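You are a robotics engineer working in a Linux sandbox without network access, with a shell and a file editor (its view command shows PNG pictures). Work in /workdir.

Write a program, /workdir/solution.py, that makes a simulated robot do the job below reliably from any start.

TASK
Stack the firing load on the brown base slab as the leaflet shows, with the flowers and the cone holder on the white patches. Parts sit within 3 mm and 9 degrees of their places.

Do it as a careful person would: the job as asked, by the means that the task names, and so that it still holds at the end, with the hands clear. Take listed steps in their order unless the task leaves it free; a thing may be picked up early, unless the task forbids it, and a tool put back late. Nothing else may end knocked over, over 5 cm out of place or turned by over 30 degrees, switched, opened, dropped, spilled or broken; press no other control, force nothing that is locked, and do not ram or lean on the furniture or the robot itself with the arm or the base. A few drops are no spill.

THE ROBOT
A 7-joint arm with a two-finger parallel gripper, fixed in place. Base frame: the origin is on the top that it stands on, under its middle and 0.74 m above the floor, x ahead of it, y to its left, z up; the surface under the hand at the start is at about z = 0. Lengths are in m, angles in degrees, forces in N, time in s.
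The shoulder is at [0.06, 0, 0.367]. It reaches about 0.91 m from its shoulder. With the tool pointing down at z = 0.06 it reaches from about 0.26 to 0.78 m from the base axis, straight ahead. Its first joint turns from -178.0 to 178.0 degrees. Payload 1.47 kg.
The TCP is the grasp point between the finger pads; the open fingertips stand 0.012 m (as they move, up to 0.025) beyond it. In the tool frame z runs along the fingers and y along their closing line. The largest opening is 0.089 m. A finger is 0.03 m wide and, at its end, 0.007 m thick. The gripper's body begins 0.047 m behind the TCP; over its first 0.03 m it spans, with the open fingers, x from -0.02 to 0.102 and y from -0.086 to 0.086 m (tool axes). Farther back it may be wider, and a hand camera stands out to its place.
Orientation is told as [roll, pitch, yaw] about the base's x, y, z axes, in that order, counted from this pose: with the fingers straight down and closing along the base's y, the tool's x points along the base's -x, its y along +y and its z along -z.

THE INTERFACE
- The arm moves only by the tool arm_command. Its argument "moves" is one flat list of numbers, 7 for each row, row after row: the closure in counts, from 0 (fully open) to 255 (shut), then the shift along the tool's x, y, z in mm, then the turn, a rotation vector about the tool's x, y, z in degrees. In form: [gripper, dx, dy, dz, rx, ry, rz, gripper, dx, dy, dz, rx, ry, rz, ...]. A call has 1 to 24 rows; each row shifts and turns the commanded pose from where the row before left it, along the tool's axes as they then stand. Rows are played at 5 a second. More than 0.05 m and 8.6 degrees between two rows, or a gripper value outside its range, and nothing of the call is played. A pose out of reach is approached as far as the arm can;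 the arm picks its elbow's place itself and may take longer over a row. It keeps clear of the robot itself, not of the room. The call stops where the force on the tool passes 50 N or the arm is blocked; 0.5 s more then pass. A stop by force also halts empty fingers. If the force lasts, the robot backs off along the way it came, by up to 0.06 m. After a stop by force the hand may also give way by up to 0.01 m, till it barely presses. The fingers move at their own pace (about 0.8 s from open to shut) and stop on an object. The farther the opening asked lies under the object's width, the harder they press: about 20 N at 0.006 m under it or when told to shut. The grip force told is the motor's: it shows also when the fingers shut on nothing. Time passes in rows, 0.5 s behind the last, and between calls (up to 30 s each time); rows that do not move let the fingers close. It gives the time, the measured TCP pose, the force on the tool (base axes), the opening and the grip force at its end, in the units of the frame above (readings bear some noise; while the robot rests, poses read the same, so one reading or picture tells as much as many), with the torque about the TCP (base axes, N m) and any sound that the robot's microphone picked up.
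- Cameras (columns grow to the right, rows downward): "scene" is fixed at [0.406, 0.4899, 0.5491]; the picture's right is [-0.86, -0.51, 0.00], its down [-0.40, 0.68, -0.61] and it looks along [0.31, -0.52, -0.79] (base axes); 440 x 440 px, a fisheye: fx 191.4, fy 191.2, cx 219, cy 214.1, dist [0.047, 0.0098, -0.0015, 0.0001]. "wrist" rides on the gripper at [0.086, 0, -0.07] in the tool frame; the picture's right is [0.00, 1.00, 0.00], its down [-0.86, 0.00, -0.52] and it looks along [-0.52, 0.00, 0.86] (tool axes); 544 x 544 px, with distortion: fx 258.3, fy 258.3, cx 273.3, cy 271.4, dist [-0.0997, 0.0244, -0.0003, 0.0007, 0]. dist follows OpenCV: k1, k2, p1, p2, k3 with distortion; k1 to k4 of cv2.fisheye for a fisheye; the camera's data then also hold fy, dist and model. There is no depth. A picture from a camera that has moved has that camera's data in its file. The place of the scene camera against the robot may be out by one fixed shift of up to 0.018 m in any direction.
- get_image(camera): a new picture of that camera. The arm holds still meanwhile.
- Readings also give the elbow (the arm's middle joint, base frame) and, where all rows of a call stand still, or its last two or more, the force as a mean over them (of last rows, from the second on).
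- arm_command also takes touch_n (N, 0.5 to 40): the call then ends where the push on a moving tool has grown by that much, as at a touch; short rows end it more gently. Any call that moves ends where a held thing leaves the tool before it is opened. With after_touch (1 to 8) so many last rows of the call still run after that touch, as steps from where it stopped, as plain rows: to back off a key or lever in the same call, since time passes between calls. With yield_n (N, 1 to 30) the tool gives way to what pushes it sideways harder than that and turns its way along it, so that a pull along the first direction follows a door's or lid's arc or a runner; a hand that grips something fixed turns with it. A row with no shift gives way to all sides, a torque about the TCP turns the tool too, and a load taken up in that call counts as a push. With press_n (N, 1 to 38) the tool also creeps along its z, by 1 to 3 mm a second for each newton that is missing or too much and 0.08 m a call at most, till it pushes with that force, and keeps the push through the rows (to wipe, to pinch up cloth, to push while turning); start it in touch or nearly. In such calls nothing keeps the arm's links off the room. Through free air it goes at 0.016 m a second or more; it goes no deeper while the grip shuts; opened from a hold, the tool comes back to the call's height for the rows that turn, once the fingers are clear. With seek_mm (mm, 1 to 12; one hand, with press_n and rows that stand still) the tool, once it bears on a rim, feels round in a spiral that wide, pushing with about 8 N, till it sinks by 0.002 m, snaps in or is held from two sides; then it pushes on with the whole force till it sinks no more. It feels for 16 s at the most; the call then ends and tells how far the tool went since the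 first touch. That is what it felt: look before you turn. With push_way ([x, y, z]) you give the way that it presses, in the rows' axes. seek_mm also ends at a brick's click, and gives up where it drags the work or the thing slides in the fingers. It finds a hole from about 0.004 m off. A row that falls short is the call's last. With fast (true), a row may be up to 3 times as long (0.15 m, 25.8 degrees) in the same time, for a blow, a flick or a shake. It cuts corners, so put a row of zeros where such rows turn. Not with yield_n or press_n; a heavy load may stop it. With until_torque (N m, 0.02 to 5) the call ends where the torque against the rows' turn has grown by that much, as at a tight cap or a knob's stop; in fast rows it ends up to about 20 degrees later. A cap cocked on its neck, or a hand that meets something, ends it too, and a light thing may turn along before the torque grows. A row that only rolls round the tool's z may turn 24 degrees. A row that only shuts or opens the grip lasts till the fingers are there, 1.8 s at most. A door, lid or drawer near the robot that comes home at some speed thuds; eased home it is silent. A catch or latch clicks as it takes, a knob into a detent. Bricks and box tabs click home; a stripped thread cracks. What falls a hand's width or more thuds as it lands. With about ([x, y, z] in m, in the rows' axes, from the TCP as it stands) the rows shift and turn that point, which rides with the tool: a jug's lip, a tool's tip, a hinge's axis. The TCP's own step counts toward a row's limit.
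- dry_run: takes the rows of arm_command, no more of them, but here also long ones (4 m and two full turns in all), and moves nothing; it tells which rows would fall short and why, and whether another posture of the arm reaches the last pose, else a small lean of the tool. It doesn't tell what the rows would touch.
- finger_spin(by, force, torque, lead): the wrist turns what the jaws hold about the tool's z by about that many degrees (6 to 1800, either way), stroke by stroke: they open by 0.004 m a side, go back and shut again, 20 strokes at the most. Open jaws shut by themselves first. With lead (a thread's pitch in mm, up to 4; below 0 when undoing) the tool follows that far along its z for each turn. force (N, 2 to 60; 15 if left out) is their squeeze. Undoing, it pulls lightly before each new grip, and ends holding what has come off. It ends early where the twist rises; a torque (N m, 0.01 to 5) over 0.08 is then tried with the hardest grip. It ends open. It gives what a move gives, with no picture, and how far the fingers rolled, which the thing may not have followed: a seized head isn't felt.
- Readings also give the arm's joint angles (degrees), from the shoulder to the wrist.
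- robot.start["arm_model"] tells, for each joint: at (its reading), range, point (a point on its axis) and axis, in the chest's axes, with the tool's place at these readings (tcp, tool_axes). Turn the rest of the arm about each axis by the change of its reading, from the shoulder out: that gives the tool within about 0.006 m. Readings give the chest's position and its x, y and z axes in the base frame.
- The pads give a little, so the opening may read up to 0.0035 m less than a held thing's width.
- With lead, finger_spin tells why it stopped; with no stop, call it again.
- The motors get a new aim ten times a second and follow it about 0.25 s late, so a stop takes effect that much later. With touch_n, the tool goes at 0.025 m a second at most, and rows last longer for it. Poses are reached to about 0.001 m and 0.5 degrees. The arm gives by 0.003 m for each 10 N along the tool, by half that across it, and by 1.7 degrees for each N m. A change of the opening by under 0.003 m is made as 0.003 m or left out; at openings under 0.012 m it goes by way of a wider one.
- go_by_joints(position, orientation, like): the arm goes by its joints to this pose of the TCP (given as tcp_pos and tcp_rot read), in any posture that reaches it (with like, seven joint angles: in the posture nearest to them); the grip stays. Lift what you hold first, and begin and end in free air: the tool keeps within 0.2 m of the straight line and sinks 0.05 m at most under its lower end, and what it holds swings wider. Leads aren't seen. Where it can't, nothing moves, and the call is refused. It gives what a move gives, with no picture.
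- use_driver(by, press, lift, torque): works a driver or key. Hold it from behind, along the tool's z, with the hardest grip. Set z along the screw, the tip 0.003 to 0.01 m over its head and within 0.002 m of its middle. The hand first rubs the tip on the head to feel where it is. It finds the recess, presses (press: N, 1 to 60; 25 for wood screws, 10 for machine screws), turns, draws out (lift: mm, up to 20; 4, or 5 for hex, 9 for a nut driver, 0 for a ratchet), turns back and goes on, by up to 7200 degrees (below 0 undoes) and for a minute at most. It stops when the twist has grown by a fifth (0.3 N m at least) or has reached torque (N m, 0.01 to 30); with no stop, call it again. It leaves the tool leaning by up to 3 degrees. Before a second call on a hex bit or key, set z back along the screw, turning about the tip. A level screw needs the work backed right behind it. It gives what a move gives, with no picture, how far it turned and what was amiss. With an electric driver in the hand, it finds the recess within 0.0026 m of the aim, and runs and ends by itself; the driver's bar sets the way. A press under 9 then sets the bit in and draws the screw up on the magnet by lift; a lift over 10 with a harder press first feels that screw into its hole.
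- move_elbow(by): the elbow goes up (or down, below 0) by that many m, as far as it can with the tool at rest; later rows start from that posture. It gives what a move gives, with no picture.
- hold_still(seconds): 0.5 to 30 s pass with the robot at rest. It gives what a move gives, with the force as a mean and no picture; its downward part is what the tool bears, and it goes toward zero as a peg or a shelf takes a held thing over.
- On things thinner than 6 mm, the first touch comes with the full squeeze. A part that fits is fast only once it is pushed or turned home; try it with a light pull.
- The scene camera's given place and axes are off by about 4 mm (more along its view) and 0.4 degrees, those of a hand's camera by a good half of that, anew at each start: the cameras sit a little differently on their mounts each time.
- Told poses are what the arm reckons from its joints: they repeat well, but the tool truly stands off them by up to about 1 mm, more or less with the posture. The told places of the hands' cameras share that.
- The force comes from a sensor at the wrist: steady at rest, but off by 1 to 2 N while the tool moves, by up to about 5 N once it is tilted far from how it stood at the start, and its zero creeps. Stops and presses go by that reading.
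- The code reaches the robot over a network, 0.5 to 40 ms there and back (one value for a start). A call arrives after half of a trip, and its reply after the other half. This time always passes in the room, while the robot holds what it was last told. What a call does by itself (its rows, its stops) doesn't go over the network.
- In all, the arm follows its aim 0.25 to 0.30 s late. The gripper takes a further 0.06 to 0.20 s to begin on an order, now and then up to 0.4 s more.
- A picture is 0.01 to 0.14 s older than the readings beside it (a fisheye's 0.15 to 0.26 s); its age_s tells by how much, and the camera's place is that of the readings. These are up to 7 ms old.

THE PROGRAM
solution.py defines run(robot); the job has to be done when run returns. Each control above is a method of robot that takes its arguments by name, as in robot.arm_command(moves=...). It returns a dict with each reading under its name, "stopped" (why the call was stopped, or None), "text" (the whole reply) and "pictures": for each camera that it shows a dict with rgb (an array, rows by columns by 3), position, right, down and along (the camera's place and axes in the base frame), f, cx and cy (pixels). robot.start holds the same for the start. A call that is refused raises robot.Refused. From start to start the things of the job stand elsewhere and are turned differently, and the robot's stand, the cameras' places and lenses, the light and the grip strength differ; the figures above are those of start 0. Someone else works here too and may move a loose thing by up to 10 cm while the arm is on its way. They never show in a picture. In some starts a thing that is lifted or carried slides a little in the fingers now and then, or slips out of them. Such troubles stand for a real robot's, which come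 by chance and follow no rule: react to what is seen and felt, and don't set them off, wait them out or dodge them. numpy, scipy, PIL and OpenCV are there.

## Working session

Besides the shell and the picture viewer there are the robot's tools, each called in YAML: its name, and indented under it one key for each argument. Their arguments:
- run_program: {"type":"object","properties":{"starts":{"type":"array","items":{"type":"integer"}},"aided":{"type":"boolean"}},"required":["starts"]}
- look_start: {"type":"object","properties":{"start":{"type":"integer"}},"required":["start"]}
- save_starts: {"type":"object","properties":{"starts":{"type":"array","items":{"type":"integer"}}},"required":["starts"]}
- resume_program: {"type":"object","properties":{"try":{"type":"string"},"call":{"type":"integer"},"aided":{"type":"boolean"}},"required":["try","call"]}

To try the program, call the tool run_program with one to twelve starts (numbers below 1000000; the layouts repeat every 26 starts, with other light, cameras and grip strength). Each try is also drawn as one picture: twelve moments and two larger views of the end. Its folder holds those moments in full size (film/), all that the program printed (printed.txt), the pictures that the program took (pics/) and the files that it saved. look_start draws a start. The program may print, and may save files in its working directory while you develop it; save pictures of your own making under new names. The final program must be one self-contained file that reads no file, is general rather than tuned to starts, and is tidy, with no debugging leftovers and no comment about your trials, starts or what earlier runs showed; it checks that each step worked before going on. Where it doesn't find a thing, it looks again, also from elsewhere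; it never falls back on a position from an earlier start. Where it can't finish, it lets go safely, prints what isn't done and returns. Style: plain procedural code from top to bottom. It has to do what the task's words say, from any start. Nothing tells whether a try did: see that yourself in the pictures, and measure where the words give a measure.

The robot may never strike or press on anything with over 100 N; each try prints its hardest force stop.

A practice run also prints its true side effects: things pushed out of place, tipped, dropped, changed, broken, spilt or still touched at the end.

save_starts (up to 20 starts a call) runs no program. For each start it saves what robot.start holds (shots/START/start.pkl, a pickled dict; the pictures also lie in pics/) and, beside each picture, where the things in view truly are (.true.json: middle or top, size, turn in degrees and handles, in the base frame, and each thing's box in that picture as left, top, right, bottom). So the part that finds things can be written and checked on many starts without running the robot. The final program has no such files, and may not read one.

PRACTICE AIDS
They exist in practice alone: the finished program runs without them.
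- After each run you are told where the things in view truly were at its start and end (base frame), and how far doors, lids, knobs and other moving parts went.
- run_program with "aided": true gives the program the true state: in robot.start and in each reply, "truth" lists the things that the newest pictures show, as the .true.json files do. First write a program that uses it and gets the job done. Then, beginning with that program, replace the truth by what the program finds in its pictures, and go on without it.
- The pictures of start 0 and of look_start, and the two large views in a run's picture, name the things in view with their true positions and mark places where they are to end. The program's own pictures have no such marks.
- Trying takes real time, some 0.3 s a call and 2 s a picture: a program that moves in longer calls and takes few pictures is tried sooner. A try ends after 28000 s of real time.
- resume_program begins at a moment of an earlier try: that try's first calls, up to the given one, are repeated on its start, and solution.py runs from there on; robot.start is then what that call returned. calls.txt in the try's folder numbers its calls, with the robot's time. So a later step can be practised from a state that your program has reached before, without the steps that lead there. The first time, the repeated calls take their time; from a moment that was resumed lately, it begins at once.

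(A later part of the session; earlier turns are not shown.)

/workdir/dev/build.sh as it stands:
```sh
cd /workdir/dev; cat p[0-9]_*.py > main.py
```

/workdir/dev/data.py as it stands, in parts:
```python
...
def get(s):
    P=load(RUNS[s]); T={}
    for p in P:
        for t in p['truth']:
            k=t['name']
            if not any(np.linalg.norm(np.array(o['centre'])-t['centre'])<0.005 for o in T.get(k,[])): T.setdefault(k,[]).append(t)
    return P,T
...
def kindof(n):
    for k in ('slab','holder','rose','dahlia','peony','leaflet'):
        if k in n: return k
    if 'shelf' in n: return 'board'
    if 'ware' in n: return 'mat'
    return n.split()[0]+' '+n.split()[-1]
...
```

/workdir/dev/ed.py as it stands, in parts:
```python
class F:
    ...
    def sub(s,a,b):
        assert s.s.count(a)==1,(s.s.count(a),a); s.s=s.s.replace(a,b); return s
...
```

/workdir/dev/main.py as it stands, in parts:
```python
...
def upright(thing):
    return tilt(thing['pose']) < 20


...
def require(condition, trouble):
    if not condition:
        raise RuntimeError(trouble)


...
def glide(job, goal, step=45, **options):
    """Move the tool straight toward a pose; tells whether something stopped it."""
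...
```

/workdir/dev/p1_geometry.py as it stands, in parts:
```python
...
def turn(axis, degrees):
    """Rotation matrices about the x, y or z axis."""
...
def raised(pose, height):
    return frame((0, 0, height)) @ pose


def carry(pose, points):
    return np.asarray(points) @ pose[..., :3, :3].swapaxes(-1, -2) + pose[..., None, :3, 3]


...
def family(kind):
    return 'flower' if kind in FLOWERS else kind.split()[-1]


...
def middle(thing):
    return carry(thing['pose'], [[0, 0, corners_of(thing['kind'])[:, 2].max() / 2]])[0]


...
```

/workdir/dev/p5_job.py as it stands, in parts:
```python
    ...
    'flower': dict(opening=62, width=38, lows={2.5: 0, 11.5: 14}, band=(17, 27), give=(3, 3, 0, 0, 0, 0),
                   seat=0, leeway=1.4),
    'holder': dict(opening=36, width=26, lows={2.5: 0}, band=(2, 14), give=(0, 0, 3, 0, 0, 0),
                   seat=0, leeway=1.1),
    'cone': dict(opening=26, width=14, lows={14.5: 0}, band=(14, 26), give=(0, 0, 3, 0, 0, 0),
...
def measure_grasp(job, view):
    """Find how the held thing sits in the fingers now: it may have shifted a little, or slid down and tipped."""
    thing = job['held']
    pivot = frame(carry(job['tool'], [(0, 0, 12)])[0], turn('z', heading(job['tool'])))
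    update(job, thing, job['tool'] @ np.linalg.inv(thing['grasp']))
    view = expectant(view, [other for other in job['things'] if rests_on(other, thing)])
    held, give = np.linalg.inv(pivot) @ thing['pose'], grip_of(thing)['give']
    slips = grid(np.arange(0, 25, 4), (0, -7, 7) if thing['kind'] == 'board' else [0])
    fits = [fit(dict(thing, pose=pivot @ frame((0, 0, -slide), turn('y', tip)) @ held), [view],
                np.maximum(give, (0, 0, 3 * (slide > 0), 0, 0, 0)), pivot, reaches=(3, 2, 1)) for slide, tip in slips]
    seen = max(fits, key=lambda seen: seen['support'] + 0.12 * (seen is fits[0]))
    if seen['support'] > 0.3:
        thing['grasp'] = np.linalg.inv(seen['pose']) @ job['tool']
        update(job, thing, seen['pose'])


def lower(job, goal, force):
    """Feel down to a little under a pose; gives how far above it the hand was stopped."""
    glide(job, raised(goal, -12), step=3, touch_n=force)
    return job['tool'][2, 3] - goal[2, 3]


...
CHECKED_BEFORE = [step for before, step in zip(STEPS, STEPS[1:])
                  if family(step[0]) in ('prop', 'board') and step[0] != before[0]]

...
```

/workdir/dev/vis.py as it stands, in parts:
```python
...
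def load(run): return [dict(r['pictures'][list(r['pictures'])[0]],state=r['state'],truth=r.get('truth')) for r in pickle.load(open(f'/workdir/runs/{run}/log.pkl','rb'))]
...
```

```bash
cd /workdir/dev; cat p2_vision.py
```

```text
# ------------------------------------------------------------------ pictures

# Each colour runs from its shaded to its lit tone, on a scale where the mat is (100, 100, 100).
PALETTE = {
    'unseen': ((12, 12, 12), (38, 37, 37)),
    'grey': ((56, 54, 52), (122, 122, 122)),
    'white': ((142, 135, 128), (255, 258, 260)),
    'clay': ((76, 63, 43), (220, 200, 163)),
    'table': ((92, 74, 55), (190, 169, 146)),
    'wood': ((75, 55, 35), (160, 125, 92)),
    'brown': ((85, 57, 38), (160, 117, 85)),
    'red': ((55, 24, 17), (160, 90, 71)),
    'pink': ((30, 17, 16), (150, 117, 118)),
    'olive': ((40, 32, 12), (165, 145, 90)),
    'purple': ((14, 10, 18), (120, 105, 146)),
    'green': ((47, 57, 39), (161, 211, 178)),
    'blue': ((46, 52, 60), (151, 189, 243)),
}
LABEL = {name: index for index, name in enumerate(PALETTE)}
IN_SHADE = np.array([[seen in {'white': ('grey', 'table'), 'clay': ('table', 'wood'), 'brown': ('wood',)}.get(name, ())
                      for seen in PALETTE] for name in PALETTE])
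HAND_ROW = 450


def tones(rgb):
    """Two hues and the lightness, each scaled by its usual scatter."""
    mix = np.array([[50, 0, 2], [-50, 40, 2], [0, -40, 2]], np.float32)
    return np.log(np.asarray(rgb, np.float32) + 6) @ mix


def label_colours(rgb):
    seen = tones(cv2.GaussianBlur(rgb, (0, 0), 0.8))
    distances = []
    for shaded, lit in tones(list(PALETTE.values())):
        span, offset = lit - shaded, seen - shaded
        offset -= np.clip(offset @ (span / (span @ span)), 0, 1)[..., None] * span
        distances.append(np.einsum('ijk,ijk->ij', offset, offset))
    labels = np.argmin(distances, 0).astype(np.uint8)
    labels[HAND_ROW:] = labels[[0, -1]] = labels[:, [0, -1]] = LABEL['unseen']
    return labels


def project(view, points):
    local = (points - view['pose'][:3, 3]) @ view['pose'][:3, :3]
    depth = np.maximum(local[..., 2], 1)
    x, y = local[..., 0] / depth, local[..., 1] / depth
    k1, k2, p1, p2, k3 = view['dist']
    r2 = np.minimum(x * x + y * y, 4)
    radial = 1 + r2 * (k1 + r2 * (k2 + r2 * k3))
    return np.stack([x * radial + 2 * p1 * x * y + p2 * (r2 + 2 * x * x),
                     y * radial + 2 * p2 * x * y + p1 * (r2 + 2 * y * y)], -1) * view['focal'] + view['centre']


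def corrected(view, mount):
    """The view with the camera's measured mounting error taken out."""
    return dict(view, pose=view['told'] @ nudge(mount))


def make_view(picture, mount, fingers):
    axes = np.array([picture['right'], picture['down'], picture['along']], float).T
    told = frame(1000 * np.array(picture['position']), Rotation.from_matrix(axes).as_matrix())
    view = dict(rgb=np.asarray(picture['rgb'], np.float32), told=told, fingers=fingers, expectant=False, screens=[],
                focal=np.array([picture['f'], picture['fy']]), centre=np.array([picture['cx'], picture['cy']]),
                dist=picture['dist'])
    return corrected(view, mount)


def mat_colours(view, mat):
    """The colours in which a view shows spots all over the mat, above the fingers."""
    pixels = project(view, carry(mat, grid(np.arange(-410, 411, 10), np.arange(-155, 156, 10), [12])))
    return lookup(view['rgb'], pixels[((pixels > 0) & (pixels < (540, 310))).all(1)])


def develop(view, mat, grey):
    """Balance a view's colours on the mat's grey and label its pixels."""
    spots = mat_colours(view, mat) / grey
    spots = spots[np.ptp(np.log(spots + 0.05), axis=1) < 0.08]
    exposure = np.clip(np.median(spots), 0.75, 1.3) if len(spots) > 40 else 1
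    balanced = (view['rgb'] * (100 / exposure / grey)).astype(np.float32)
    view['labels'] = label_colours(balanced)
    for finger in view['fingers']:
        paint(view['labels'], project(view, finger), LABEL['unseen'])
    view['contrast'] = balanced @ np.array([[2, 0, 0.33], [-2, 2, 0.33], [0, -2, 0.33]], np.float32)
    return view


def expectant(view, things):
    """The view for checking on what is expected in it: faint edges count, and these things may hide others."""
    solids = [(part['faces'], thing['pose']) for thing in things for part in SHAPES[thing['kind']]
              if thing['kind'] in LOAD and not part['flat']]
    screens = [(faces - np.outer(np.hypot(*faces.T[:2]), (0, 0, 0, 2))) @ np.linalg.inv(pose) for faces, pose in solids]
    return dict(view, expectant=True, screens=screens)


def votes(views, points, label):
    """The share of the views that show these points in a colour."""
    labels = np.array([lookup(view['labels'], project(view, points)) for view in views])
    return (labels == label).sum(0) / np.maximum((labels != LABEL['unseen']).sum(0), min(2, len(views)))


# ------------------------------------------------------------------ fitting outlines

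def pierces(faces, eye, points, within=np.inf):
    """Whether the lines of sight meet a convex piece, within a share of their way to these points."""
    slope = (points - eye) @ faces[:, :3].T + 1e-9
    reach = -(faces[:, :3] @ eye + faces[:, 3]) / slope
    return np.where(slope < 0, reach, 0).max(1) < np.where(slope > 0, reach, within).min(1)


def outline(shape, pose, view):
    """Points on a thing's outline in a view, each with its direction, colour label, slack and flatness."""
    camera = np.linalg.inv(pose) @ view['pose']
    found = [np.zeros((0, 9))]
    for part in shape:
        local = (part['corners'] - camera[:3, 3]) @ camera[:3, :3]
        sight = local.mean(0) / np.linalg.norm(local.mean(0))
        if not part['colour'] or sight[2] < 0.2 or (local @ sight).min() < 5:
            continue
        if part['faint'] and not view['expectant'] or part['flat'] and camera[2, 3] < part['corners'][0, 2] + 10:
            continue
        local = local @ Rotation.align_vectors([[0, 0, 1]], [sight])[0].as_matrix().T
        order = cv2.convexHull((1000 * local[:, :2] / local[:, 2:]).astype(np.float32), returnPoints=False)[:, 0]
        starts = part['corners'][order]
        sides = np.roll(starts, -1, 0) - starts
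        lengths = np.linalg.norm(sides, axis=1)
        ends = np.cumsum(lengths)
        count = 24 if part['faint'] else 48
        along = (np.arange(count) + 0.5) * ends[-1] / count
        side = np.searchsorted(ends, along)
        ways = sides[side] / lengths[side, None]
        points = starts[side] + ways * (along - ends[side] + lengths[side])[:, None]
        clear = np.ones(len(points), bool)
        for other in shape:
            if other is not part and other['colour'] == part['colour'] and not other['flat']:
                clear &= ~pierces(other['faces'], camera[:3, 3], points, 0.99 if part['flat'] else np.inf)
        traits = [LABEL[part['colour']], part['slack'], part['flat']]
        found.append(np.c_[points, ways, np.tile(traits, (count, 1))][clear])
    return np.vstack(found)


def match_outline(shape, pose, view, reach):
    """Seek the picture's edges within reach (mm) of the outline; also count the points in sight."""
    samples = outline(shape, pose, view)
    points = carry(pose, samples[:, :3])
    pixels = project(view, points)
    ways = project(view, points + 0.1 * samples[:, 3:6] @ pose[:3, :3].T) - pixels
    ways /= np.linalg.norm(ways, axis=1, keepdims=True) + 1e-9
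    outward = ways[:, ::-1] * (1, -1)
    in_sight = (lookup(view['labels'], np.array([pixels, pixels + 3 * outward])) != LABEL['unseen']).all(0)
    for faces in view['screens']:
        in_sight &= ~pierces(faces, view['pose'][:3, 3], points, 0.997)
    if not in_sight.any():
        return None
    samples, points, pixels, ways, outward = (rows[in_sight] for rows in (samples, points, pixels, ways, outward))
    scale = view['focal'][0] / np.linalg.norm(points - view['pose'][:3, 3], axis=1)
    window = np.clip((reach + 2 * samples[:, 7]) * scale, 1.5, 25)
    steps = np.arange(-np.ceil(window.max()) - 3, np.ceil(window.max()) + 3.1, 0.5)
    lines = pixels[:, None] + steps[:, None] * outward[:, None]
    profile = sum(cv2.remap(view['contrast'], (lines + shift * ways[:, None]).astype(np.float32), None,
                            cv2.INTER_LINEAR, borderMode=cv2.BORDER_REPLICATE) for shift in (-1, 0, 1)) / 3
    slope = np.linalg.norm(gaussian_filter1d(profile, 1.6, axis=1, order=1), axis=2)
    labels = lookup(view['labels'], lines)
    own = np.maximum(labels == samples[:, 6:7], 0.5 * IN_SHADE[samples[:, 6:7].astype(int), labels])
    inner, outer = np.maximum(own[:, :-12], own[:, 2:-10]), own[:, 12:]
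    distinct = np.where(outer < inner, 1, 0.3)
    before, peak, after = slope[:, 5:-7], slope[:, 6:-6], slope[:, 7:-5]
    steps = steps[6:-6]
    merit = (peak * (peak >= before) * (peak > after) * inner * distinct
             * (labels[:, 12:] != LABEL['unseen']) * np.maximum(1 - (steps / window[:, None]) ** 4, 0))
    best = (np.arange(len(samples)), merit.argmax(1))
    offset = steps[best[1]] + 0.25 * (before - after)[best] / np.minimum((before - 2 * peak + after)[best], -1e-6)
    firm = samples[:, 7] == 0
    if view['expectant']:
        hit = merit[best] > 0.8 * inner[best] * distinct[best]
        weight = np.where(firm, 1, 0.25)
        worth = weight * np.maximum(distinct[best], firm)
    else:
        hit = merit[best] > 0.8
        weight = 1 * firm
        worth = weight * inner[best] * np.maximum(distinct[best], samples[:, 8])
    return dict(points=samples[hit, :3], edges=(pixels + offset[:, None] * outward)[hit], outward=outward[hit],
                spread=(0.35 + (reach / 6 + samples[:, 7]) * scale)[hit], worth=worth[hit],
                weight=weight.sum(), firm=firm.sum())


def misses(match, pose, view):
    offsets = project(view, carry(pose, match['points'])) - match['edges']
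    return (offsets * match['outward']).sum(1) / match['spread']


def solve(errors, values, play):
    """Robust Gauss-Newton steps; play is how far each value is expected to lie from zero."""
    free = np.flatnonzero(play)
    for _ in range(3):
        now = errors(values)
        slopes = np.array([errors(values + 0.01 * np.eye(len(values))[i]) - now for i in free]).T / 0.01
        weighted = slopes.T / (1 + now ** 2)
        values[free] -= np.linalg.solve(weighted @ slopes + np.diag(play[free] ** -2.0),
                                        weighted @ now + values[free] / play[free] ** 2)
    return values


def fit(thing, views, play=(20, 20, 0, 0, 0, 20), pivot=None, reaches=(8, 4, 1.5, 1)):
    """The thing moved onto its outline in the views, within play about a pivot.

    Its support is the share of the outline that the pictures bear out.
    """
    pivot = frame(middle(thing)) if pivot is None else pivot
    shape, held = showing(thing), np.linalg.inv(pivot) @ thing['pose']
    change = np.zeros(6)
    for reach in reaches:
        pairs = [(match_outline(shape, pivot @ nudge(change) @ held, view, reach), view) for view in views]
        pairs = [(match, view) for match, view in pairs if match]
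        if not pairs:
            return dict(thing, support=0, in_sight=0, firm=0)

        def errors(values):
            moved = pivot @ nudge(values) @ held
            return np.concatenate([misses(match, moved, view) for match, view in pairs])
        change = solve(errors, change, np.array(play, float))
    borne_out = (abs(errors(change)) < 1.5) * np.concatenate([match['worth'] for match, _ in pairs])
    in_sight, firm = np.sum([(match['weight'], match['firm']) for match, _ in pairs], 0)
    return dict(thing, pose=pivot @ nudge(change) @ held, support=borne_out.sum() / max(in_sight, 12),
                in_sight=in_sight, firm=firm)


def calibrate(slab, views):
    """The camera's mounting error that makes all views agree on the slab."""
    def sights(values):
        return [(slab['pose'] @ nudge(values[6:]), corrected(view, values[:6])) for view in views]

    def errors(values):
        return np.concatenate([misses(match, *sight) for match, sight in zip(matches, sights(values)) if match])

    values = np.zeros(12)
    for reach in (10, 5, 2, 1):
        matches = [match_outline(SHAPES['slab'], *sight, reach) for sight in sights(values)]
        values = solve(errors, values, np.array([4, 4, 4, 0.5, 0.5, 0.5, 20, 20, 0.3, 0.2, 0.2, 10]))
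    return values[:6]


# ------------------------------------------------------------------ finding things

def find_mat(views):
    """The grey mat's pose, or None; which of its long sides faces the leaflet stays open."""
    plane = grid(np.arange(-400, 1200, 10), np.arange(-1100, 1100, 10), [12]).reshape(160, 220, 3)
    casts = np.array([0, 0.07, 0.14, 0.21])
    grey, seen = np.zeros((2, 160, 220, len(casts)), np.float32)
    for view in views:
        pixels = project(view, plane)
        colours = lookup(view['rgb'], pixels) + 6
        lightness = colours.mean(-1, keepdims=True)
        visible = ((pixels > 0) & (pixels < (543, HAND_ROW))).all(-1, keepdims=True) & (lightness > 60)
        grey += visible * (abs(np.log(colours[..., :1] / colours[..., 2:]) - casts) < 0.07) * (lightness < 170)
        seen += visible
    greyness = grey / np.maximum(seen, 1)
    best, pose = 0.3, None
    for angle in range(0, 180, 2):
        u, v, _ = abs(grid(np.arange(-500, 501, 10), np.arange(-500, 501, 10), [0]) @ turn('z', angle)).T
        inside, rim = (u < 420) & (v < 165), (u < 445) & (v < 190)
        pattern = inside / inside.sum() - (rim & ~inside) / (rim & ~inside).sum()
        score = cv2.filter2D(greyness, -1, pattern.reshape(101, 101), borderType=cv2.BORDER_CONSTANT).max(-1)
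        if score.max() > best:
            best, pose = score.max(), frame(plane.reshape(-1, 3)[score.argmax()] * (1, 1, 0), turn('z', angle))
    return pose


def mat_grey(views, mat):
    spots = np.vstack([mat_colours(view, mat) for view in views])
    warmth = (spots[:, 0] + 6) / (spots[:, 2] + 6)
    return np.median(spots[warmth < np.median(warmth)], 0)


def find_leaflet(views, mat):
    """The mat with its y toward the leaflet behind one of its long sides, and that leaflet; or None."""
    inside = grid(np.linspace(-200, 200, 9), [0], np.linspace(10, 287, 5)) @ LEAFLET_LEAN.T
    beside = grid([-220, 220], [0], np.linspace(10, 287, 12)) @ LEAFLET_LEAN.T
    places = grid(np.arange(-200, 201, 5), [180, 190, 200], [0])
    mats = mat @ frame(rotation=turn('z', [0, 180]))
    poses = mats[:, None] @ frame(places)
    score = (votes(views, carry(poses, inside), LABEL['white']).mean(-1)
             - votes(views, carry(poses, beside), LABEL['white']).mean(-1))
    side, place = np.unravel_index(score.argmax(), score.shape)
    if score.max() < 0.2:
        return None
    leaflet = fit(dict(kind='leaflet', pose=poses[side, place]), views, reaches=(15, 8, 4))
    return [dict(kind='mat', pose=mats[side]), leaflet]


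# Per family: the turns about the upright that look different, the heights at which its
# colour is sought, and its tilt when it lies on its side.
LOOKS = {
    'slab': (range(0, 360, 8), [18], None),
    'board': (range(0, 360, 8), [9], None),
    'holder': (range(0, 360, 10), [12], None),
    'prop': ([0], [24, 36, 48], 90),
    'flower': ([0], [20], 70),
    'cone': (range(0, 120, 20), [15, 28], 90),
}


def footprint_pattern(kind, attitude, cell):
    """A filter that answers to a thing's colour where it covers the ground, and to none around it."""
    reach = int(np.abs(carry(attitude, corners_of(kind))[:, :2]).max() / cell) + 4
    own, covered = np.zeros((2, 2 * reach + 1, 2 * reach + 1), np.uint8)
    for part in SHAPES[kind]:
        if part['colour']:
            cells = carry(attitude, part['corners'] * (0.9, 0.9, 1))[:, :2] / cell + reach
            paint(own, cells, int(part['colour'] == SHAPES[kind][0]['colour']))
            paint(covered, cells, 1)
    other = cv2.dilate(covered, np.ones((7, 7))) - own
    return own / own.sum() - 0.8 * other / other.sum()


def resting(kind, rotation):
    """The pose with this rotation in which a thing rests on z = 0, its middle over the origin."""
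    corners = corners_of(kind)
    shift = -rotation @ (0, 0, corners[:, 2].max() / 2)
    shift[2] = -(corners @ rotation.T)[:, 2].min()
    return frame(shift, rotation)


def guesses(kind, views, mat, known):
    """The poses on or beside the mat in which the views' colours suggest a thing of this kind."""
    cell = 3
    on_mat = grid(np.arange(-300, 331, cell), np.arange(-600, 661, cell), [0])[:, [1, 0, 2]].reshape(211, 421, 3)
    spots = carry(mat, on_mat)
    spots[..., 2] = height_at(ground_map(known), spots)
    if kind == 'board':
        spots[abs(on_mat[..., 0] - RAILS[0][0]) < 110, 2] = RAILS[0][2]
    colour = SHAPES[kind][0]['colour']
    taken = [thing for thing in known if thing['kind'] == 'robot'
             or any(part['colour'] == colour for part in SHAPES[thing['kind']])]
    vacant = height_at(cv2.dilate(height_map(taken), np.ones((3, 3))), spots) == 0
    yaws, levels, lying_tilt = LOOKS[family(kind)]
    ways = [(turn('z', yaws), levels)]
    if lying_tilt:
        ways.append((turn('z', range(0, 360, 20)) @ turn('x', lying_tilt), [min(levels[0], 14)]))
    for rotations, levels in ways:
        shares = np.min([votes(views, spots + (0, 0, level), LABEL[colour]) for level in levels], 0) ** 2 * vacant
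        attitudes = [resting(kind, rotation) for rotation in rotations]
        scores = np.array([cv2.filter2D(shares, -1, footprint_pattern(kind, attitude, cell)) for attitude in attitudes])
        peaks = scores.max(0)
        for _ in range(14 if family(kind) == 'prop' else 3):
            row, column = np.unravel_index(peaks.argmax(), peaks.shape)
            if peaks[row, column] < 0.12:
                break
            cv2.circle(peaks, (int(column), int(row)), 25 if kind in FLAT else 6, 0, -1)
            grounds = np.unique(spots[max(row - 4, 0):row + 5, max(column - 4, 0):column + 5, 2])
            for index in np.flatnonzero(scores[:, row, column] >= 0.85 * scores[:, row, column].max()):
                for ground in grounds:
                    yield dict(kind=kind, pose=frame((*spots[row, column, :2], ground), mat[:3, :3]) @ attitudes[index])
    if family(kind) == 'cone':
        yield from (dict(kind=kind, pose=mat @ frame(socket), sunk=RACK_DEPTH) for socket in RACK)


def upright(thing):
    return tilt(thing['pose']) < 20


def is_round(thing):
    """Whether a thing is the same from all sides, as it stands."""
    return family(thing['kind']) in ROUND and upright(thing)


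def likelihood(thing):
    """How well a fitted thing is borne out, counting that most things stand upright."""
    return thing['support'] + 0.1 * upright(thing)


def overlap(thing, other):
    gap = middle(thing) - middle(other)
    if thing['kind'] == other['kind'] == 'board':
        return np.hypot(*gap[:2]) < 100 and abs(gap[2]) < 20
    return other['kind'] not in FLAT and np.hypot(*gap[:2]) < 21 and abs(gap[2]) < 40


def find_things(kinds, views, mat, known):
    """The likeliest things of these kinds, one for each entry, that stand apart from the known ones."""
    kinds, found = list(kinds), []
    for group in (['slab'], ['board'], sorted(set(LOAD) - {'board'})):
        sightings = [fit(guess, views, play=(10, 10, 0, 0, 0, 20), reaches=(10, 5, 2.5))
                     for kind in group if kind in kinds for guess in guesses(kind, views, mat, known + found)]
        for thing in sorted(sightings, key=likelihood, reverse=True):
            if (thing['kind'] in kinds and likelihood(thing) > 0.4
                    and not any(overlap(thing, other) for other in known + found)):
                kinds.remove(thing['kind'])
                found.append(thing)
    return found
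```

```bash
cd /workdir/dev; cat p4_look.py; cat tr.sh score.py ed.py
```

```text
# ------------------------------------------------------------------ looking

def snap(job):
    """A picture from the wrist camera, once the arm has come to rest."""
    note(job, job['robot'].hold_still(seconds=0.5), job['aim'])
    fingers = carry(job['tool'], finger_points(job['width'], job['width']))
    view = make_view(job['robot'].get_image(camera='wrist')['pictures']['wrist'], job['mount'], np.split(fingers, 2))
    return develop(view, job['mat'], job['grey']) if job['grey'] is not None else view


def look_at(job, point, stand_off, yaw, pitch):
    """A picture of a point, with the hand as near to this yaw and pitch as it can safely be."""
    turns = grid(np.arange(-180, 180, 15), np.arange(-50, 45, 9))
    rotations = attitude(yaw + turns[:, 0], turns[:, 1])
    poses = frame(point - rotations @ (CAMERA + stand_off * turn('y', -14)[:, 2]), rotations)
    cost = abs(turns[:, 0]) / 3 + abs(turns[:, 1] - pitch)
    cost += 3 * awkwardness(poses, job['things'], finger_points(OPEN, OPEN) + (0, 0, 20))
    require(np.isfinite(cost.min()), 'there is no place to look from')
    travel(job, poses[cost.argmin()])
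    return snap(job)


def find_workplace(job):
    """Sweep the table from high up till the mat and the leaflet are found."""
    job['things'], job['grey'], views = [dict(kind='robot', pose=np.eye(4))], None, []
    reach_for(job, raised(job['aim'], 440 - job['aim'][2, 3]))
    for sweep in ((50, 0, -50), (-80, -25, 25, 80)):
        for azimuth in sweep:
            travel(job, frame(turn('z', azimuth) @ (500, 0, 460) + (60, 0, 0), attitude(azimuth + 180, -18)))
            views.append(snap(job))
        mat = find_mat(views)
        if mat is not None:
            grey = mat_grey(views, mat)
            fixtures = find_leaflet([develop(view, mat, grey) for view in views], mat)
            if fixtures:
                fixtures[0] = fit(fixtures[0], views, reaches=(15, 8, 4, 2))
                job.update(things=job['things'] + fixtures, mat=fixtures[0]['pose'], grey=grey)
                return views
    raise RuntimeError('the mat and the leaflet are not to be seen')


def measure_mount(job, slab, far_views):
    """Turn the camera round over the slab, at two heights, to learn how it sits on the hand."""
    views, (x, y, _) = [], slab['pose'][:3, 3]
    for turned, height in ((-135, 150), (-45, 95), (45, 150), (135, 95)):
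        travel(job, frame((x, y, height), attitude(bearing(slab['pose'][:3, 3] - LINKS[0]) + 180 + turned, 0)))
        views.append(snap(job))
    mount = calibrate(slab, [expectant(view, job['things']) for view in views + far_views])
    seen = fit(slab, [corrected(view, mount) for view in views])
    require(seen['support'] > 0.5, 'the slab is not where it was seen')
    job['mount'], slab['pose'] = mount, seen['pose']
    for thing in filter(is_loose, job['things']):
        thing['pose'] = refit(job, thing, [corrected(view, mount) for view in far_views])['pose']


def rests_on(thing, base):
    return 'base' in thing and (thing['base'] is base or rests_on(thing['base'], base))


def apart_from(job, thing):
    return [other for other in job['things'] if other is not thing and not rests_on(other, thing)]


def update(job, thing, pose):
    """Give a thing a new pose, and let what stands on it follow."""
    change = pose @ np.linalg.inv(thing['pose'])
    for other in job['things']:
        if other is thing or rests_on(other, thing):
            other['pose'] = change @ other['pose']


def is_loose(thing):
    return thing['kind'] in LOAD and 'base' not in thing


def refit(job, thing, views):
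    """A resting thing as these views show it past the others; round ones keep their yaw."""
    spin = 0 if is_round(thing) else 2
    others = [other for other in job['things'] if other is not thing]
    return fit(thing, [expectant(view, others) for view in views], play=(4, 4, 0, 0, 0, spin), reaches=(6, 4, 2.5, 1.5, 1))


def confirm(job, thing, views):
    """Bring a thing's pose up to date from the views; tells whether it is there, or else hidden."""
    seen = refit(job, thing, views)
    if seen['support'] > 0.4 and seen['firm'] > 10:
        update(job, thing, seen['pose'])
    return seen['support'] > 0.4 or seen['in_sight'] < 8


def survey(job):
    """Find all that is not yet stacked; look from more places while something is missing."""
    tours = ([(-250, 0), (-50, -70), (80, 80), (220, -90), (420, -30), (310, 150)],
             [(480, 120), (250, 240), (480, -140), (150, -120), (-100, 120), (-400, -60)])
    stacked = [thing for thing in job['things'] if 'base' in thing]
    known = [thing for thing in job['things'] if not is_loose(thing) and thing['kind'] != 'slab'
             or any(rests_on(other, thing) for other in stacked)]
    wanted = ['slab'] + LOAD
    for thing in known:
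        if thing['kind'] in wanted:
            wanted.remove(thing['kind'])
    views = []
    for side, tour in zip((90, 0), tours):
        views += [look_at(job, carry(job['mat'], [(*spot, 12)])[0], 370, heading(job['mat']) + side, -14)
                  for spot in tour]
        found = find_things(wanted, views, job['mat'], known)
        job['things'] = known + found
        if len(found) == len(wanted):
            break
    return views


def study(job, thing):
    """Look at a thing closely from three sides to see how it rests."""
    facing = bearing(thing['pose'][:3, 3] - LINKS[0]) + 180
    views = [look_at(job, middle(thing), 190, facing + turned, 22) for turned in (-110, 0, 110)]
    found = find_things([thing['kind']], views, job['mat'], apart_from(job, thing))
    require(found, f"the {thing['kind']} is not where it was seen")
    lean = 0 if upright(found[0]) else 8
    thing.update(fit(found[0], views, play=(4, 4, lean / 4, lean, lean, 5), reaches=(4, 2, 1)), studied=True)
    sunk_by = height_at(ground_map(job['things']), middle(thing)) - lowest(thing)
    thing['pose'] = raised(thing['pose'], np.clip(sunk_by, 0, 4))
# compact trace; with V=1 everything, else only what stands out
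for d in "$@"; do for r in /workdir/runs/$d*; do echo "== $r"; python3 /workdir/dev/trace.py $r; tail -1 $r/printed.txt | cut -c1-60; done; done
from runlog import *
import os
def score(d):
    L=pickle.load(open(d+'/log.pkl','rb')); T=[L['truth'][n] for n in sorted(L['truth']) if L['truth'][n]]
    if not T: return
    S=[[t for t in x if 'slab' in t['name']] for x in T]; S=[s[0] for s in S if s][-1]
    est=[t for t in L['things'] if t['kind']=='slab'][0]['pose']
    yaw=m.heading(est) if abs(m.wrapped(m.heading(est)-S['yaw']))<0.6 else S['yaw']
    bases={'slab':m.frame((*np.array(S['centre'][:2])*1000,12),m.turn('z',yaw))}; out=[]
    for kind,base,at in m.STEPS:
        p=bases[base]@m.frame(at); bases.setdefault(kind,p); c=m.middle(dict(kind=kind,pose=p)) if 'cone' not in kind else m.carry(p,[(0,2.33,29.1)])[0]
        e=None
        for x in T[::-1]:
            cand=[t for t in x if kindof(t['name'])==kind and np.linalg.norm(np.array(t['centre'])*1000-c)<25]
            if cand: t=cand[0]; e=np.array(t['centre'])*1000-c; break
        if e is None: out.append(kind[:2]+' ??'); continue
        tw=0 if m.family(kind) in m.ROUND else abs(m.wrapped(t['yaw']-yaw))
        out.append(f"{kind[:2]} {np.linalg.norm(e[:2]):.1f}"+(f"z{e[2]:.0f}" if abs(e[2])>1.5 else '')+(f"y{tw:.0f}" if tw>1.5 else '')+(f"t{t['tilt']}" if t.get('tilt',0)>1 else ''))
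    print(os.path.basename(d),' '.join(out))
for a in sys.argv[1:]:
    for d in sorted(glob.glob(f'/workdir/runs/{a}*')): score(d)
class F:
    def __init__(s,n): s.n='/workdir/dev/'+n; s.s=open(s.n).read()
    def sub(s,a,b):
        assert s.s.count(a)==1,(s.s.count(a),a); s.s=s.s.replace(a,b); return s
    def cut(s,a,b,new):
        i=s.s.index(a); j=s.s.index(b,i+1) if b else len(s.s); s.s=s.s[:i]+new+s.s[j:]; return s
    def __enter__(s): return s
    def __exit__(s,t,*a):
        if t is None:
            open(s.n,'w').write(s.s); import os; os.system('sh /workdir/dev/build.sh')
```

```bash
cd /workdir/dev; cat t_cmp.py runlog.py trace.py; ls /workdir/runs | tail -20; python score.py 017 018 019
```

```text
from runlog import *
L=open_run(sys.argv[1]); lo,hi=int(sys.argv[2]),int(sys.argv[3])
ax=m.Rotation.from_matrix(np.array([[0,1,0],[-0.857,0,-0.515],[-0.515,0,0.857]]).T).as_matrix()
S=[t for t in L['things'] if t['kind']=='slab'][0]['pose']; S=[t['pose'] for tag,t,ns in L['fits'] if t['kind']=='slab'][0]; Si=np.linalg.inv(S); last=0
for tag,t,ns in L['fits']:
    if not lo<=ns[0]<=hi: continue
    c=m.middle(t) if 'cone' not in t['kind'] else m.carry(t['pose'],[(0,2.33,29.1)])[0]
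    tr=min(L['truth'][ns[0]],key=lambda o:np.linalg.norm(np.array(o['centre'])*1000-c)); e=np.array(tr['centre'])*1000
    if ns[0]!=last:
        v=view(L,ns[0]); tool=Si@v['told']@np.linalg.inv(m.frame((86,0,-70),ax)); print(f"\n{ns[0]} tool {tool[:2,3].round(1)} h{m.heading(tool):.0f}",end=' '); last=ns[0]
    print(f"| {tag[0]} {t['kind'][:5]} {m.carry(Si,[c])[0,:2].round(1)} T{m.carry(Si,[e])[0,:2].round(1)}"+(f" t{tr['tilt']} dz{e[2]-c[2]:.1f}" if tag=='hand' else ''),end=' ')
import sys,json,glob;sys.path.insert(0,'/workdir/dev')
from data import *
import main as m
def open_run(name):
    d=glob.glob(f'/workdir/runs/{name}*')[0]; L=pickle.load(open(d+'/log.pkl','rb')); L['dir']=d
    L['files']=[f for f in sorted(glob.glob(d+'/pics/*_wrist.png'),key=lambda f:int(f.split('/')[-1].split('_')[0])) if '/000_' not in f]; return L
def view(L,n,mount=None):
    f=L['files'][n-1]; p=json.load(open(f[:-3]+'json')); p['rgb']=cv2.imread(f)[...,::-1].copy()
    v=m.make_view(p,L['mount'] if mount is None else mount,[]); tool=v['told']@np.linalg.inv(m.frame((86,0,-70),AX)); w=width(L,n)
    v['fingers']=np.split(m.carry(tool,m.finger_points(w,w)),2); v['tool']=tool
    v=m.develop(v,L['mat'],L['grey']); v['n']=n; return v
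AX=m.Rotation.from_matrix(np.array([[0,1,0],[-0.857,0,-0.515],[-0.515,0,0.857]]).T).as_matrix()
def width(L,n):
    if 'width' in L: return L['width'][n]
    import re; w=op=89
    for l in open(L['dir']+'/trace.txt'):
        k=re.match(r'\[\d+ p(\d+) \d+s\] (.*)',l)
        if not k or int(k[1])>=n: continue
        if k[2].startswith('PICK'): w=op={'ta':38,'sh':38,'ho':36,'bo':35,'gr':26,'wh':26,'bl':26}.get(k[2][5:7],62)
        elif re.match(r' w\d',k[2]): w=float(k[2][2:])
        elif k[2].startswith(' gap'): w=op
    return w
def show(L,sel,r=80,s=2,cols=5,labels=False,out='/tmp/o.png'):
    ims=[];lab=[]
    for tag,t,ns in L['fits']:
        for n in ns:
            if sel(tag,t,n):
                v=view(L,n); big=t['kind'] in m.FLAT
                for lb in ((False,True) if labels else (False,)):
                    ims.append(cv2.resize(zoom(v,[(t,t['pose'])],v['pose'][:3,3]+100*v['pose'][:3,2],270,1,lb),(2*r*s,)*2,interpolation=cv2.INTER_AREA) if big else zoom(v,[(t,t['pose'])],m.middle(t),r,s,lb)); lab.append(f"{n} {tag} {t['support']:.2f}")
    mont(ims,out,cols,0,lab)
import sys,re,os
V=os.environ.get('V'); rows=[]
for l in open(sys.argv[1]+'/trace.txt'):
    k=re.match(r'\[(\d+) (p\d+) \d+s\] (.*)',l)
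    if not k: rows.append(['','',l.rstrip()]); continue
    t=re.sub(r' +\]',']',re.sub(r'\[ +','[',re.sub(' +',' ',k[3].strip())))
    if k[3].startswith(' '): rows[-1].append(t)
    else: rows.append([k[1],k[2],t])
def nums(t): return [abs(float(x)) for x in re.findall(r'-?\d+\.\d*',t[t.index('['):])] if '[' in t else [0]
def odd(t):
    if t.startswith('w'+'0') or re.match(r'w\d',t): return False
    if t.startswith('gap'): return abs(float(t.split()[1]))>2.5 or 'NO' in t
    if t.startswith('off'): return sum(x*x for x in nums(t))**.5>1.5
    if t.startswith('hand'): return max(nums(t))>2.9
    k=re.search(r' s(\d\.\d\d)',t)
    if k: return float(k[1])<0.38 or max(nums(t))>2
    return True
out=[]
for c,p,h,*rest in rows:
    o=[t for t in rest if V or odd(t)]
    if h.startswith('PICK'):
        pitch=abs(int(re.search(r' p(-?\d+)',h)[1]))
        if o or pitch>30: out.append(f'\n{c} {p} '+h[5:]+'; '+'; '.join(o)+'\n')
        else: out.append(h.split()[1][:2])
    elif h.startswith('CHECK'): out.append(f'\n{c} {p} CHECK '+'; '.join(o)+'\n' if o else 'C')
    elif h.startswith('study') and not V and float(re.search(r' s(\d\.\d\d)',h)[1])>0.5 and h.endswith('tilt 0'): pass
    else: out.append(f'\n{c} {p} '+h.replace('; the commanded pose is now the measured one','')+' '+'; '.join(o)+'\n')
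print(re.sub(r' *\n[\n ]*','\n',' '.join(out)).strip())
011_start6
011_start8
011_start9
012_start0
013_start0
014_start0
014_start9
015_start0
016_start2
016_start8
017_start2
017_start8
018_start14
018_start25
018_start3
018_start8
019_start11
019_start12
019_start22
019_start25
017_start2 ro 0.5 ho 1.0 gr 1.2 wh 0.2 bl 0.2 ta 0.7 ta 0.6 ta 0.7 bo 1.0 da 0.8 pe 0.6 sh 1.2 sh 0.6 sh 0.7 bo 0.0
017_start8 ro 2.0 ho 1.4 gr 1.6 wh 1.0 bl 4.3y121 ta 0.0 ta 0.0 ta 1.0 bo 0.0 da 2.2 pe 0.0 sh 1.0 sh 0.0 sh 0.0 bo 2.0z-12
018_start14 ro 0.5 ho 0.8 gr 1.2 wh 0.9 bl 0.9 ta 0.0 ta 0.4 ta 0.6 bo 0.0 da 0.6 pe 1.3 sh 0.0 sh 0.4 sh 0.6 bo 0.0
018_start25 ro 1.4 ho 1.1 gr 1.6 wh 1.4 bl 1.2 ta 0.3 ta 0.6 ta 0.3 bo 1.0 da 1.7 pe 0.6 sh 1.0 sh 0.6 sh 0.3 bo 1.0
018_start3 ro 1.6 ho 0.8 gr 0.1 wh 0.8 bl 1.5 ta 0.5 ta 0.2 ta 0.5 bo 1.0 da 0.7 pe 1.0 sh 0.5 sh 0.9 sh 0.5 bo 0.0
018_start8 ro 2.0 ho 1.0 gr 1.0 wh 1.0 bl 1.3 ta 1.0 ta 1.0 ta 1.0 bo 1.0 da 2.2 pe 1.4 sh 1.4 sh 1.4 sh 1.4 bo 2.2
019_start11 ro 1.2 ho 1.3 gr 0.4 wh 1.5 bl 1.3 ta 0.3 ta 0.4 ta 1.0 bo 1.0 da 0.4 pe 1.7 sh 0.7 sh 0.4 sh 1.0 bo 1.0
019_start12 ro 1.3 ho 0.8 gr 0.2 wh 0.9 bl 0.8 ta 0.8 ta 0.7 ta 0.2 bo 1.0 da 0.9 pe 1.5 sh 0.8 sh 0.7 sh 1.1 bo 1.0
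019_start22 ro 1.9 ho 0.7 gr 1.0 wh 0.7 bl 0.9 ta 0.5 ta 0.9 ta 0.4 bo 1.0 da 1.6 pe 0.5 sh 1.4 sh 0.9 sh 0.6 bo 1.0
019_start25 ro 1.0 ho 1.1 gr 1.1 wh 0.9 bl 0.8 ta 0.7 ta 0.5 ta 0.3 bo 1.4 da 0.7 pe 0.6 sh 1.2 sh 1.2 sh 0.3 bo 1.0
```

```bash
cd /workdir/dev; cat > t_err.py <<'E'
from runlog import *
import collections,os
R=collections.defaultdict(list)
for a in sys.argv[1:]:
  for d in sorted(glob.glob(f'/workdir/runs/{a}*')):
    L=pickle.load(open(d+'/log.pkl','rb'))
    for tag,t,ns in L['fits']:
        if not L['truth'].get(ns[0]) or not m.upright(t): continue
        c=m.middle(t) if 'cone' not in t['kind'] else m.carry(t['pose'],[(0,2.33,29.1)])[0]
        cand=[o for n in ns for o in L['truth'][n] if kindof(o['name'])==t['kind']]
        if not cand: continue
        tr=min(cand,key=lambda o:np.linalg.norm(np.array(o['centre'])*1000-c)); e=c-np.array(tr['centre'])*1000
        if np.linalg.norm(e)>15 or t['support']<0.4: continue
        where='stack' if t['pose'][2,3]>25 and t['kind']!='board' else 'mat'
        R[(t['kind'] if t['kind'] in m.FLOWERS else m.family(t['kind']),tag,len(ns),where)].append((np.hypot(*e[:2]),t['support'],os.path.basename(d),ns[0]))
for k in sorted(R):
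    e=np.array([r[0] for r in R[k]]); w=max(R[k])
    print(k,len(e),f'med {np.median(e):.1f} p90 {np.percentile(e,90):.1f} max {e.max():.1f} s{w[1]:.2f}',w[2],w[3])
E
python t_err.py 018 019
```

```text
('board', 'hand', 1, 'mat') 16 med 0.7 p90 1.0 max 1.5 s0.89 018_start14 46
('board', 'refit', 1, 'mat') 118 med 0.6 p90 1.1 max 1.8 s0.85 018_start14 79
('board', 'refit', 2, 'mat') 24 med 0.5 p90 1.4 max 1.7 s0.81 018_start14 72
('cone', 'hand', 1, 'stack') 15 med 1.0 p90 1.3 max 1.4 s0.65 019_start11 32
('cone', 'refit', 1, 'mat') 23 med 1.0 p90 1.5 max 1.5 s0.92 018_start3 23
('cone', 'refit', 1, 'stack') 19 med 1.0 p90 1.5 max 2.1 s0.90 018_start3 25
('cone', 'refit', 2, 'stack') 73 med 0.6 p90 1.4 max 1.6 s0.80 018_start14 43
('dahlia', 'hand', 1, 'stack') 8 med 0.4 p90 1.0 max 1.1 s0.90 019_start22 52
('dahlia', 'refit', 1, 'mat') 7 med 0.3 p90 1.3 max 2.3 s0.82 019_start25 80
('dahlia', 'refit', 1, 'stack') 11 med 0.5 p90 0.8 max 0.9 s0.93 018_start3 72
('dahlia', 'refit', 2, 'stack') 24 med 0.7 p90 1.1 max 1.5 s0.80 019_start11 62
('holder', 'hand', 1, 'stack') 9 med 0.7 p90 1.0 max 1.1 s0.57 018_start3 21
('holder', 'refit', 1, 'mat') 8 med 0.5 p90 1.0 max 1.7 s0.94 018_start14 20
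('holder', 'refit', 1, 'stack') 66 med 0.6 p90 1.1 max 1.5 s0.87 018_start14 22
('holder', 'refit', 2, 'stack') 29 med 0.7 p90 1.2 max 1.4 s0.89 019_start25 23
('peony', 'hand', 1, 'stack') 8 med 0.5 p90 1.4 max 1.7 s0.85 019_start11 60
('peony', 'refit', 1, 'mat') 8 med 1.0 p90 1.2 max 1.3 s1.00 019_start25 86
('peony', 'refit', 1, 'stack') 8 med 0.6 p90 0.8 max 0.9 s0.82 019_start11 61
('peony', 'refit', 2, 'stack') 23 med 0.9 p90 1.1 max 1.2 s0.79 018_start14 72
('prop', 'hand', 1, 'stack') 48 med 0.7 p90 1.7 max 2.0 s0.56 019_start25 57
('prop', 'refit', 1, 'mat') 53 med 0.8 p90 1.5 max 4.4 s0.53 018_start25 136
('prop', 'refit', 1, 'stack') 44 med 0.8 p90 1.6 max 2.4 s0.81 019_start25 101
('prop', 'refit', 2, 'stack') 66 med 0.6 p90 1.1 max 1.4 s0.79 018_start14 43
('rose', 'hand', 1, 'stack') 8 med 1.3 p90 1.7 max 1.9 s0.95 019_start22 18
('rose', 'refit', 1, 'mat') 8 med 1.3 p90 2.4 max 3.4 s0.87 019_start11 17
('rose', 'refit', 1, 'stack') 8 med 1.4 p90 1.9 max 2.3 s0.81 019_start11 19
('rose', 'refit', 2, 'stack') 29 med 1.6 p90 1.8 max 2.0 s0.81 018_start25 39
('slab', 'refit', 1, 'mat') 114 med 0.6 p90 0.9 max 1.5 s0.64 018_start25 51
('slab', 'refit', 2, 'mat') 29 med 0.7 p90 0.9 max 0.9 s0.78 019_start11 45
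```

```bash
cd /workdir/dev; cat > t_err2.py <<'E'
from runlog import *
import collections,os
for kind in m.FLOWERS:
 print(kind)
 for a in sys.argv[1:]:
  for d in sorted(glob.glob(f'/workdir/runs/{a}*')):
    L=pickle.load(open(d+'/log.pkl','rb')); E=[]
    for tag,t,ns in L['fits']:
        if t['kind']!=kind or not L['truth'].get(ns[0]) or not m.upright(t): continue
        c=m.middle(t)
        cand=[o for n in ns for o in L['truth'][n] if kindof(o['name'])==t['kind']]
        if not cand: continue
        tr=cand[0]; e=np.array(tr['centre'])*1000-c
        if np.linalg.norm(e)>15 or t['support']<0.4: continue
        E.append(np.r_[e@m.turn('z',tr.get('yaw',0)),tr.get('yaw',np.nan)])
    E=np.array(E); print(os.path.basename(d),np.median(E,0).round(1),E[:,:2].std(0).round(1),len(E))
 print(tr)
E
python t_err2.py 018 019
```

```text
rose
018_start14 [ -0.1  -1.5   0.  118. ] [0.4 0.6] 5
018_start25 [ 1.  -1.4  0.  44. ] [0.3 0.2] 12
018_start3 [  1.5  -0.6   0.  135. ] [0.2 0.2] 6
018_start8 [ 0.9 -1.   0.  15. ] [0.2 0.2] 7
019_start11 [ 0.9 -0.2  0.  95. ] [0.4 1.4] 5
019_start12 [  0.7  -1.    0.  121. ] [0.4 0.2] 5
019_start22 [  0.7  -1.1   0.  171. ] [0.3 0.3] 5
019_start25 [ 0.3 -1.3  0.  47. ] [0.1 0.3] 8
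{'name': 'unfired rose', 'centre': [0.523, -0.14, 0.048], 'size': [0.041, 0.045, 0.036], 'yaw': 47.0, 'tilt': 0, 'foot_top_z': [0.03, 0.066]}
dahlia
018_start14 [ -0.3  -0.4   0.5 154. ] [0.2 0.2] 6
018_start25 [ -0.9  -0.1   0.5 104. ] [0.1 0.2] 5
018_start3 [ -0.5   0.    0.5 -39. ] [0.3 0.2] 10
018_start8 [   0.2   -0.4    0.5 -148. ] [0.3 0.3] 6
019_start11 [  0.4  -0.3   0.5 161. ] [0.6 0.4] 5
019_start12 [   0.1   -0.     0.5 -178. ] [0.5 0.3] 5
019_start22 [ -0.4  -0.4   0.5 175. ] [0.4 0.4] 5
019_start25 [-0.4 -0.1  0.5 95. ] [0.2 0.9] 8
{'name': 'unfired dahlia', 'centre': [0.453, -0.226, 0.125], 'size': [0.048, 0.05, 0.031], 'yaw': 95.0, 'tilt': 0, 'foot_top_z': [0.109, 0.14]}
peony
018_start14 [ -0.   -0.7   0.  141. ] [0.5 0.6] 5
018_start25 [  -0.     0.7    0.  -179. ] [0.1 0.3] 8
018_start3 [  0.8   0.3   0.  -74. ] [0.5 0.2] 7
018_start8 [  0.5   0.1   0.  -43. ] [0.3 0.2] 6
019_start11 [ 0.5  0.8  0.  47. ] [0.3 0.3] 5
019_start12 [  0.9  -0.1   0.  -84. ] [0.3 0.3] 5
019_start22 [  0.3   0.5   0.  124. ] [0.1 0.4] 5
019_start25 [ -0.1   0.3   0.  178. ] [0.4 0.4] 6
{'name': 'unfired peony', 'centre': [0.528, -0.148, 0.127], 'size': [0.045, 0.044, 0.036], 'yaw': 178.0, 'tilt': 0, 'foot_top_z': [0.109, 0.145]}
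```

```bash
cd /workdir/dev; python - <<'E'
from ed import F
with F('p5_job.py') as f:
    f.sub("    if seen['support'] > 0.3:\n        thing['grasp']","    if seen['support'] > 0.3 and seen['firm'] > 10:\n        thing['grasp']")
    f.sub('''    """Feel down to a little under a pose; gives how far above it the hand was stopped."""
    glide(job, raised(goal, -12), step=3, touch_n=force)
''','''    """Feel down toward a pose and past it; gives how far above it the hand was stopped."""
    require(glide(job, raised(goal, -28), step=3, touch_n=force), f"the {job['held']['kind']} found nothing to rest on")
''')
    f.sub("if family(step[0]) in ('prop', 'board') and","if family(step[0]) in ('holder', 'prop', 'board') and")
    f.sub("seat=0, leeway=1.4)","seat=0, leeway=1.1)")
E
grep -n "rose" score.py | head -2; ls HALT 2>/dev/null; cat /workdir/solution.py
```

```text
import sys; sys.path.insert(0,'/workdir/dev'); import wrap; from wrap import run
```

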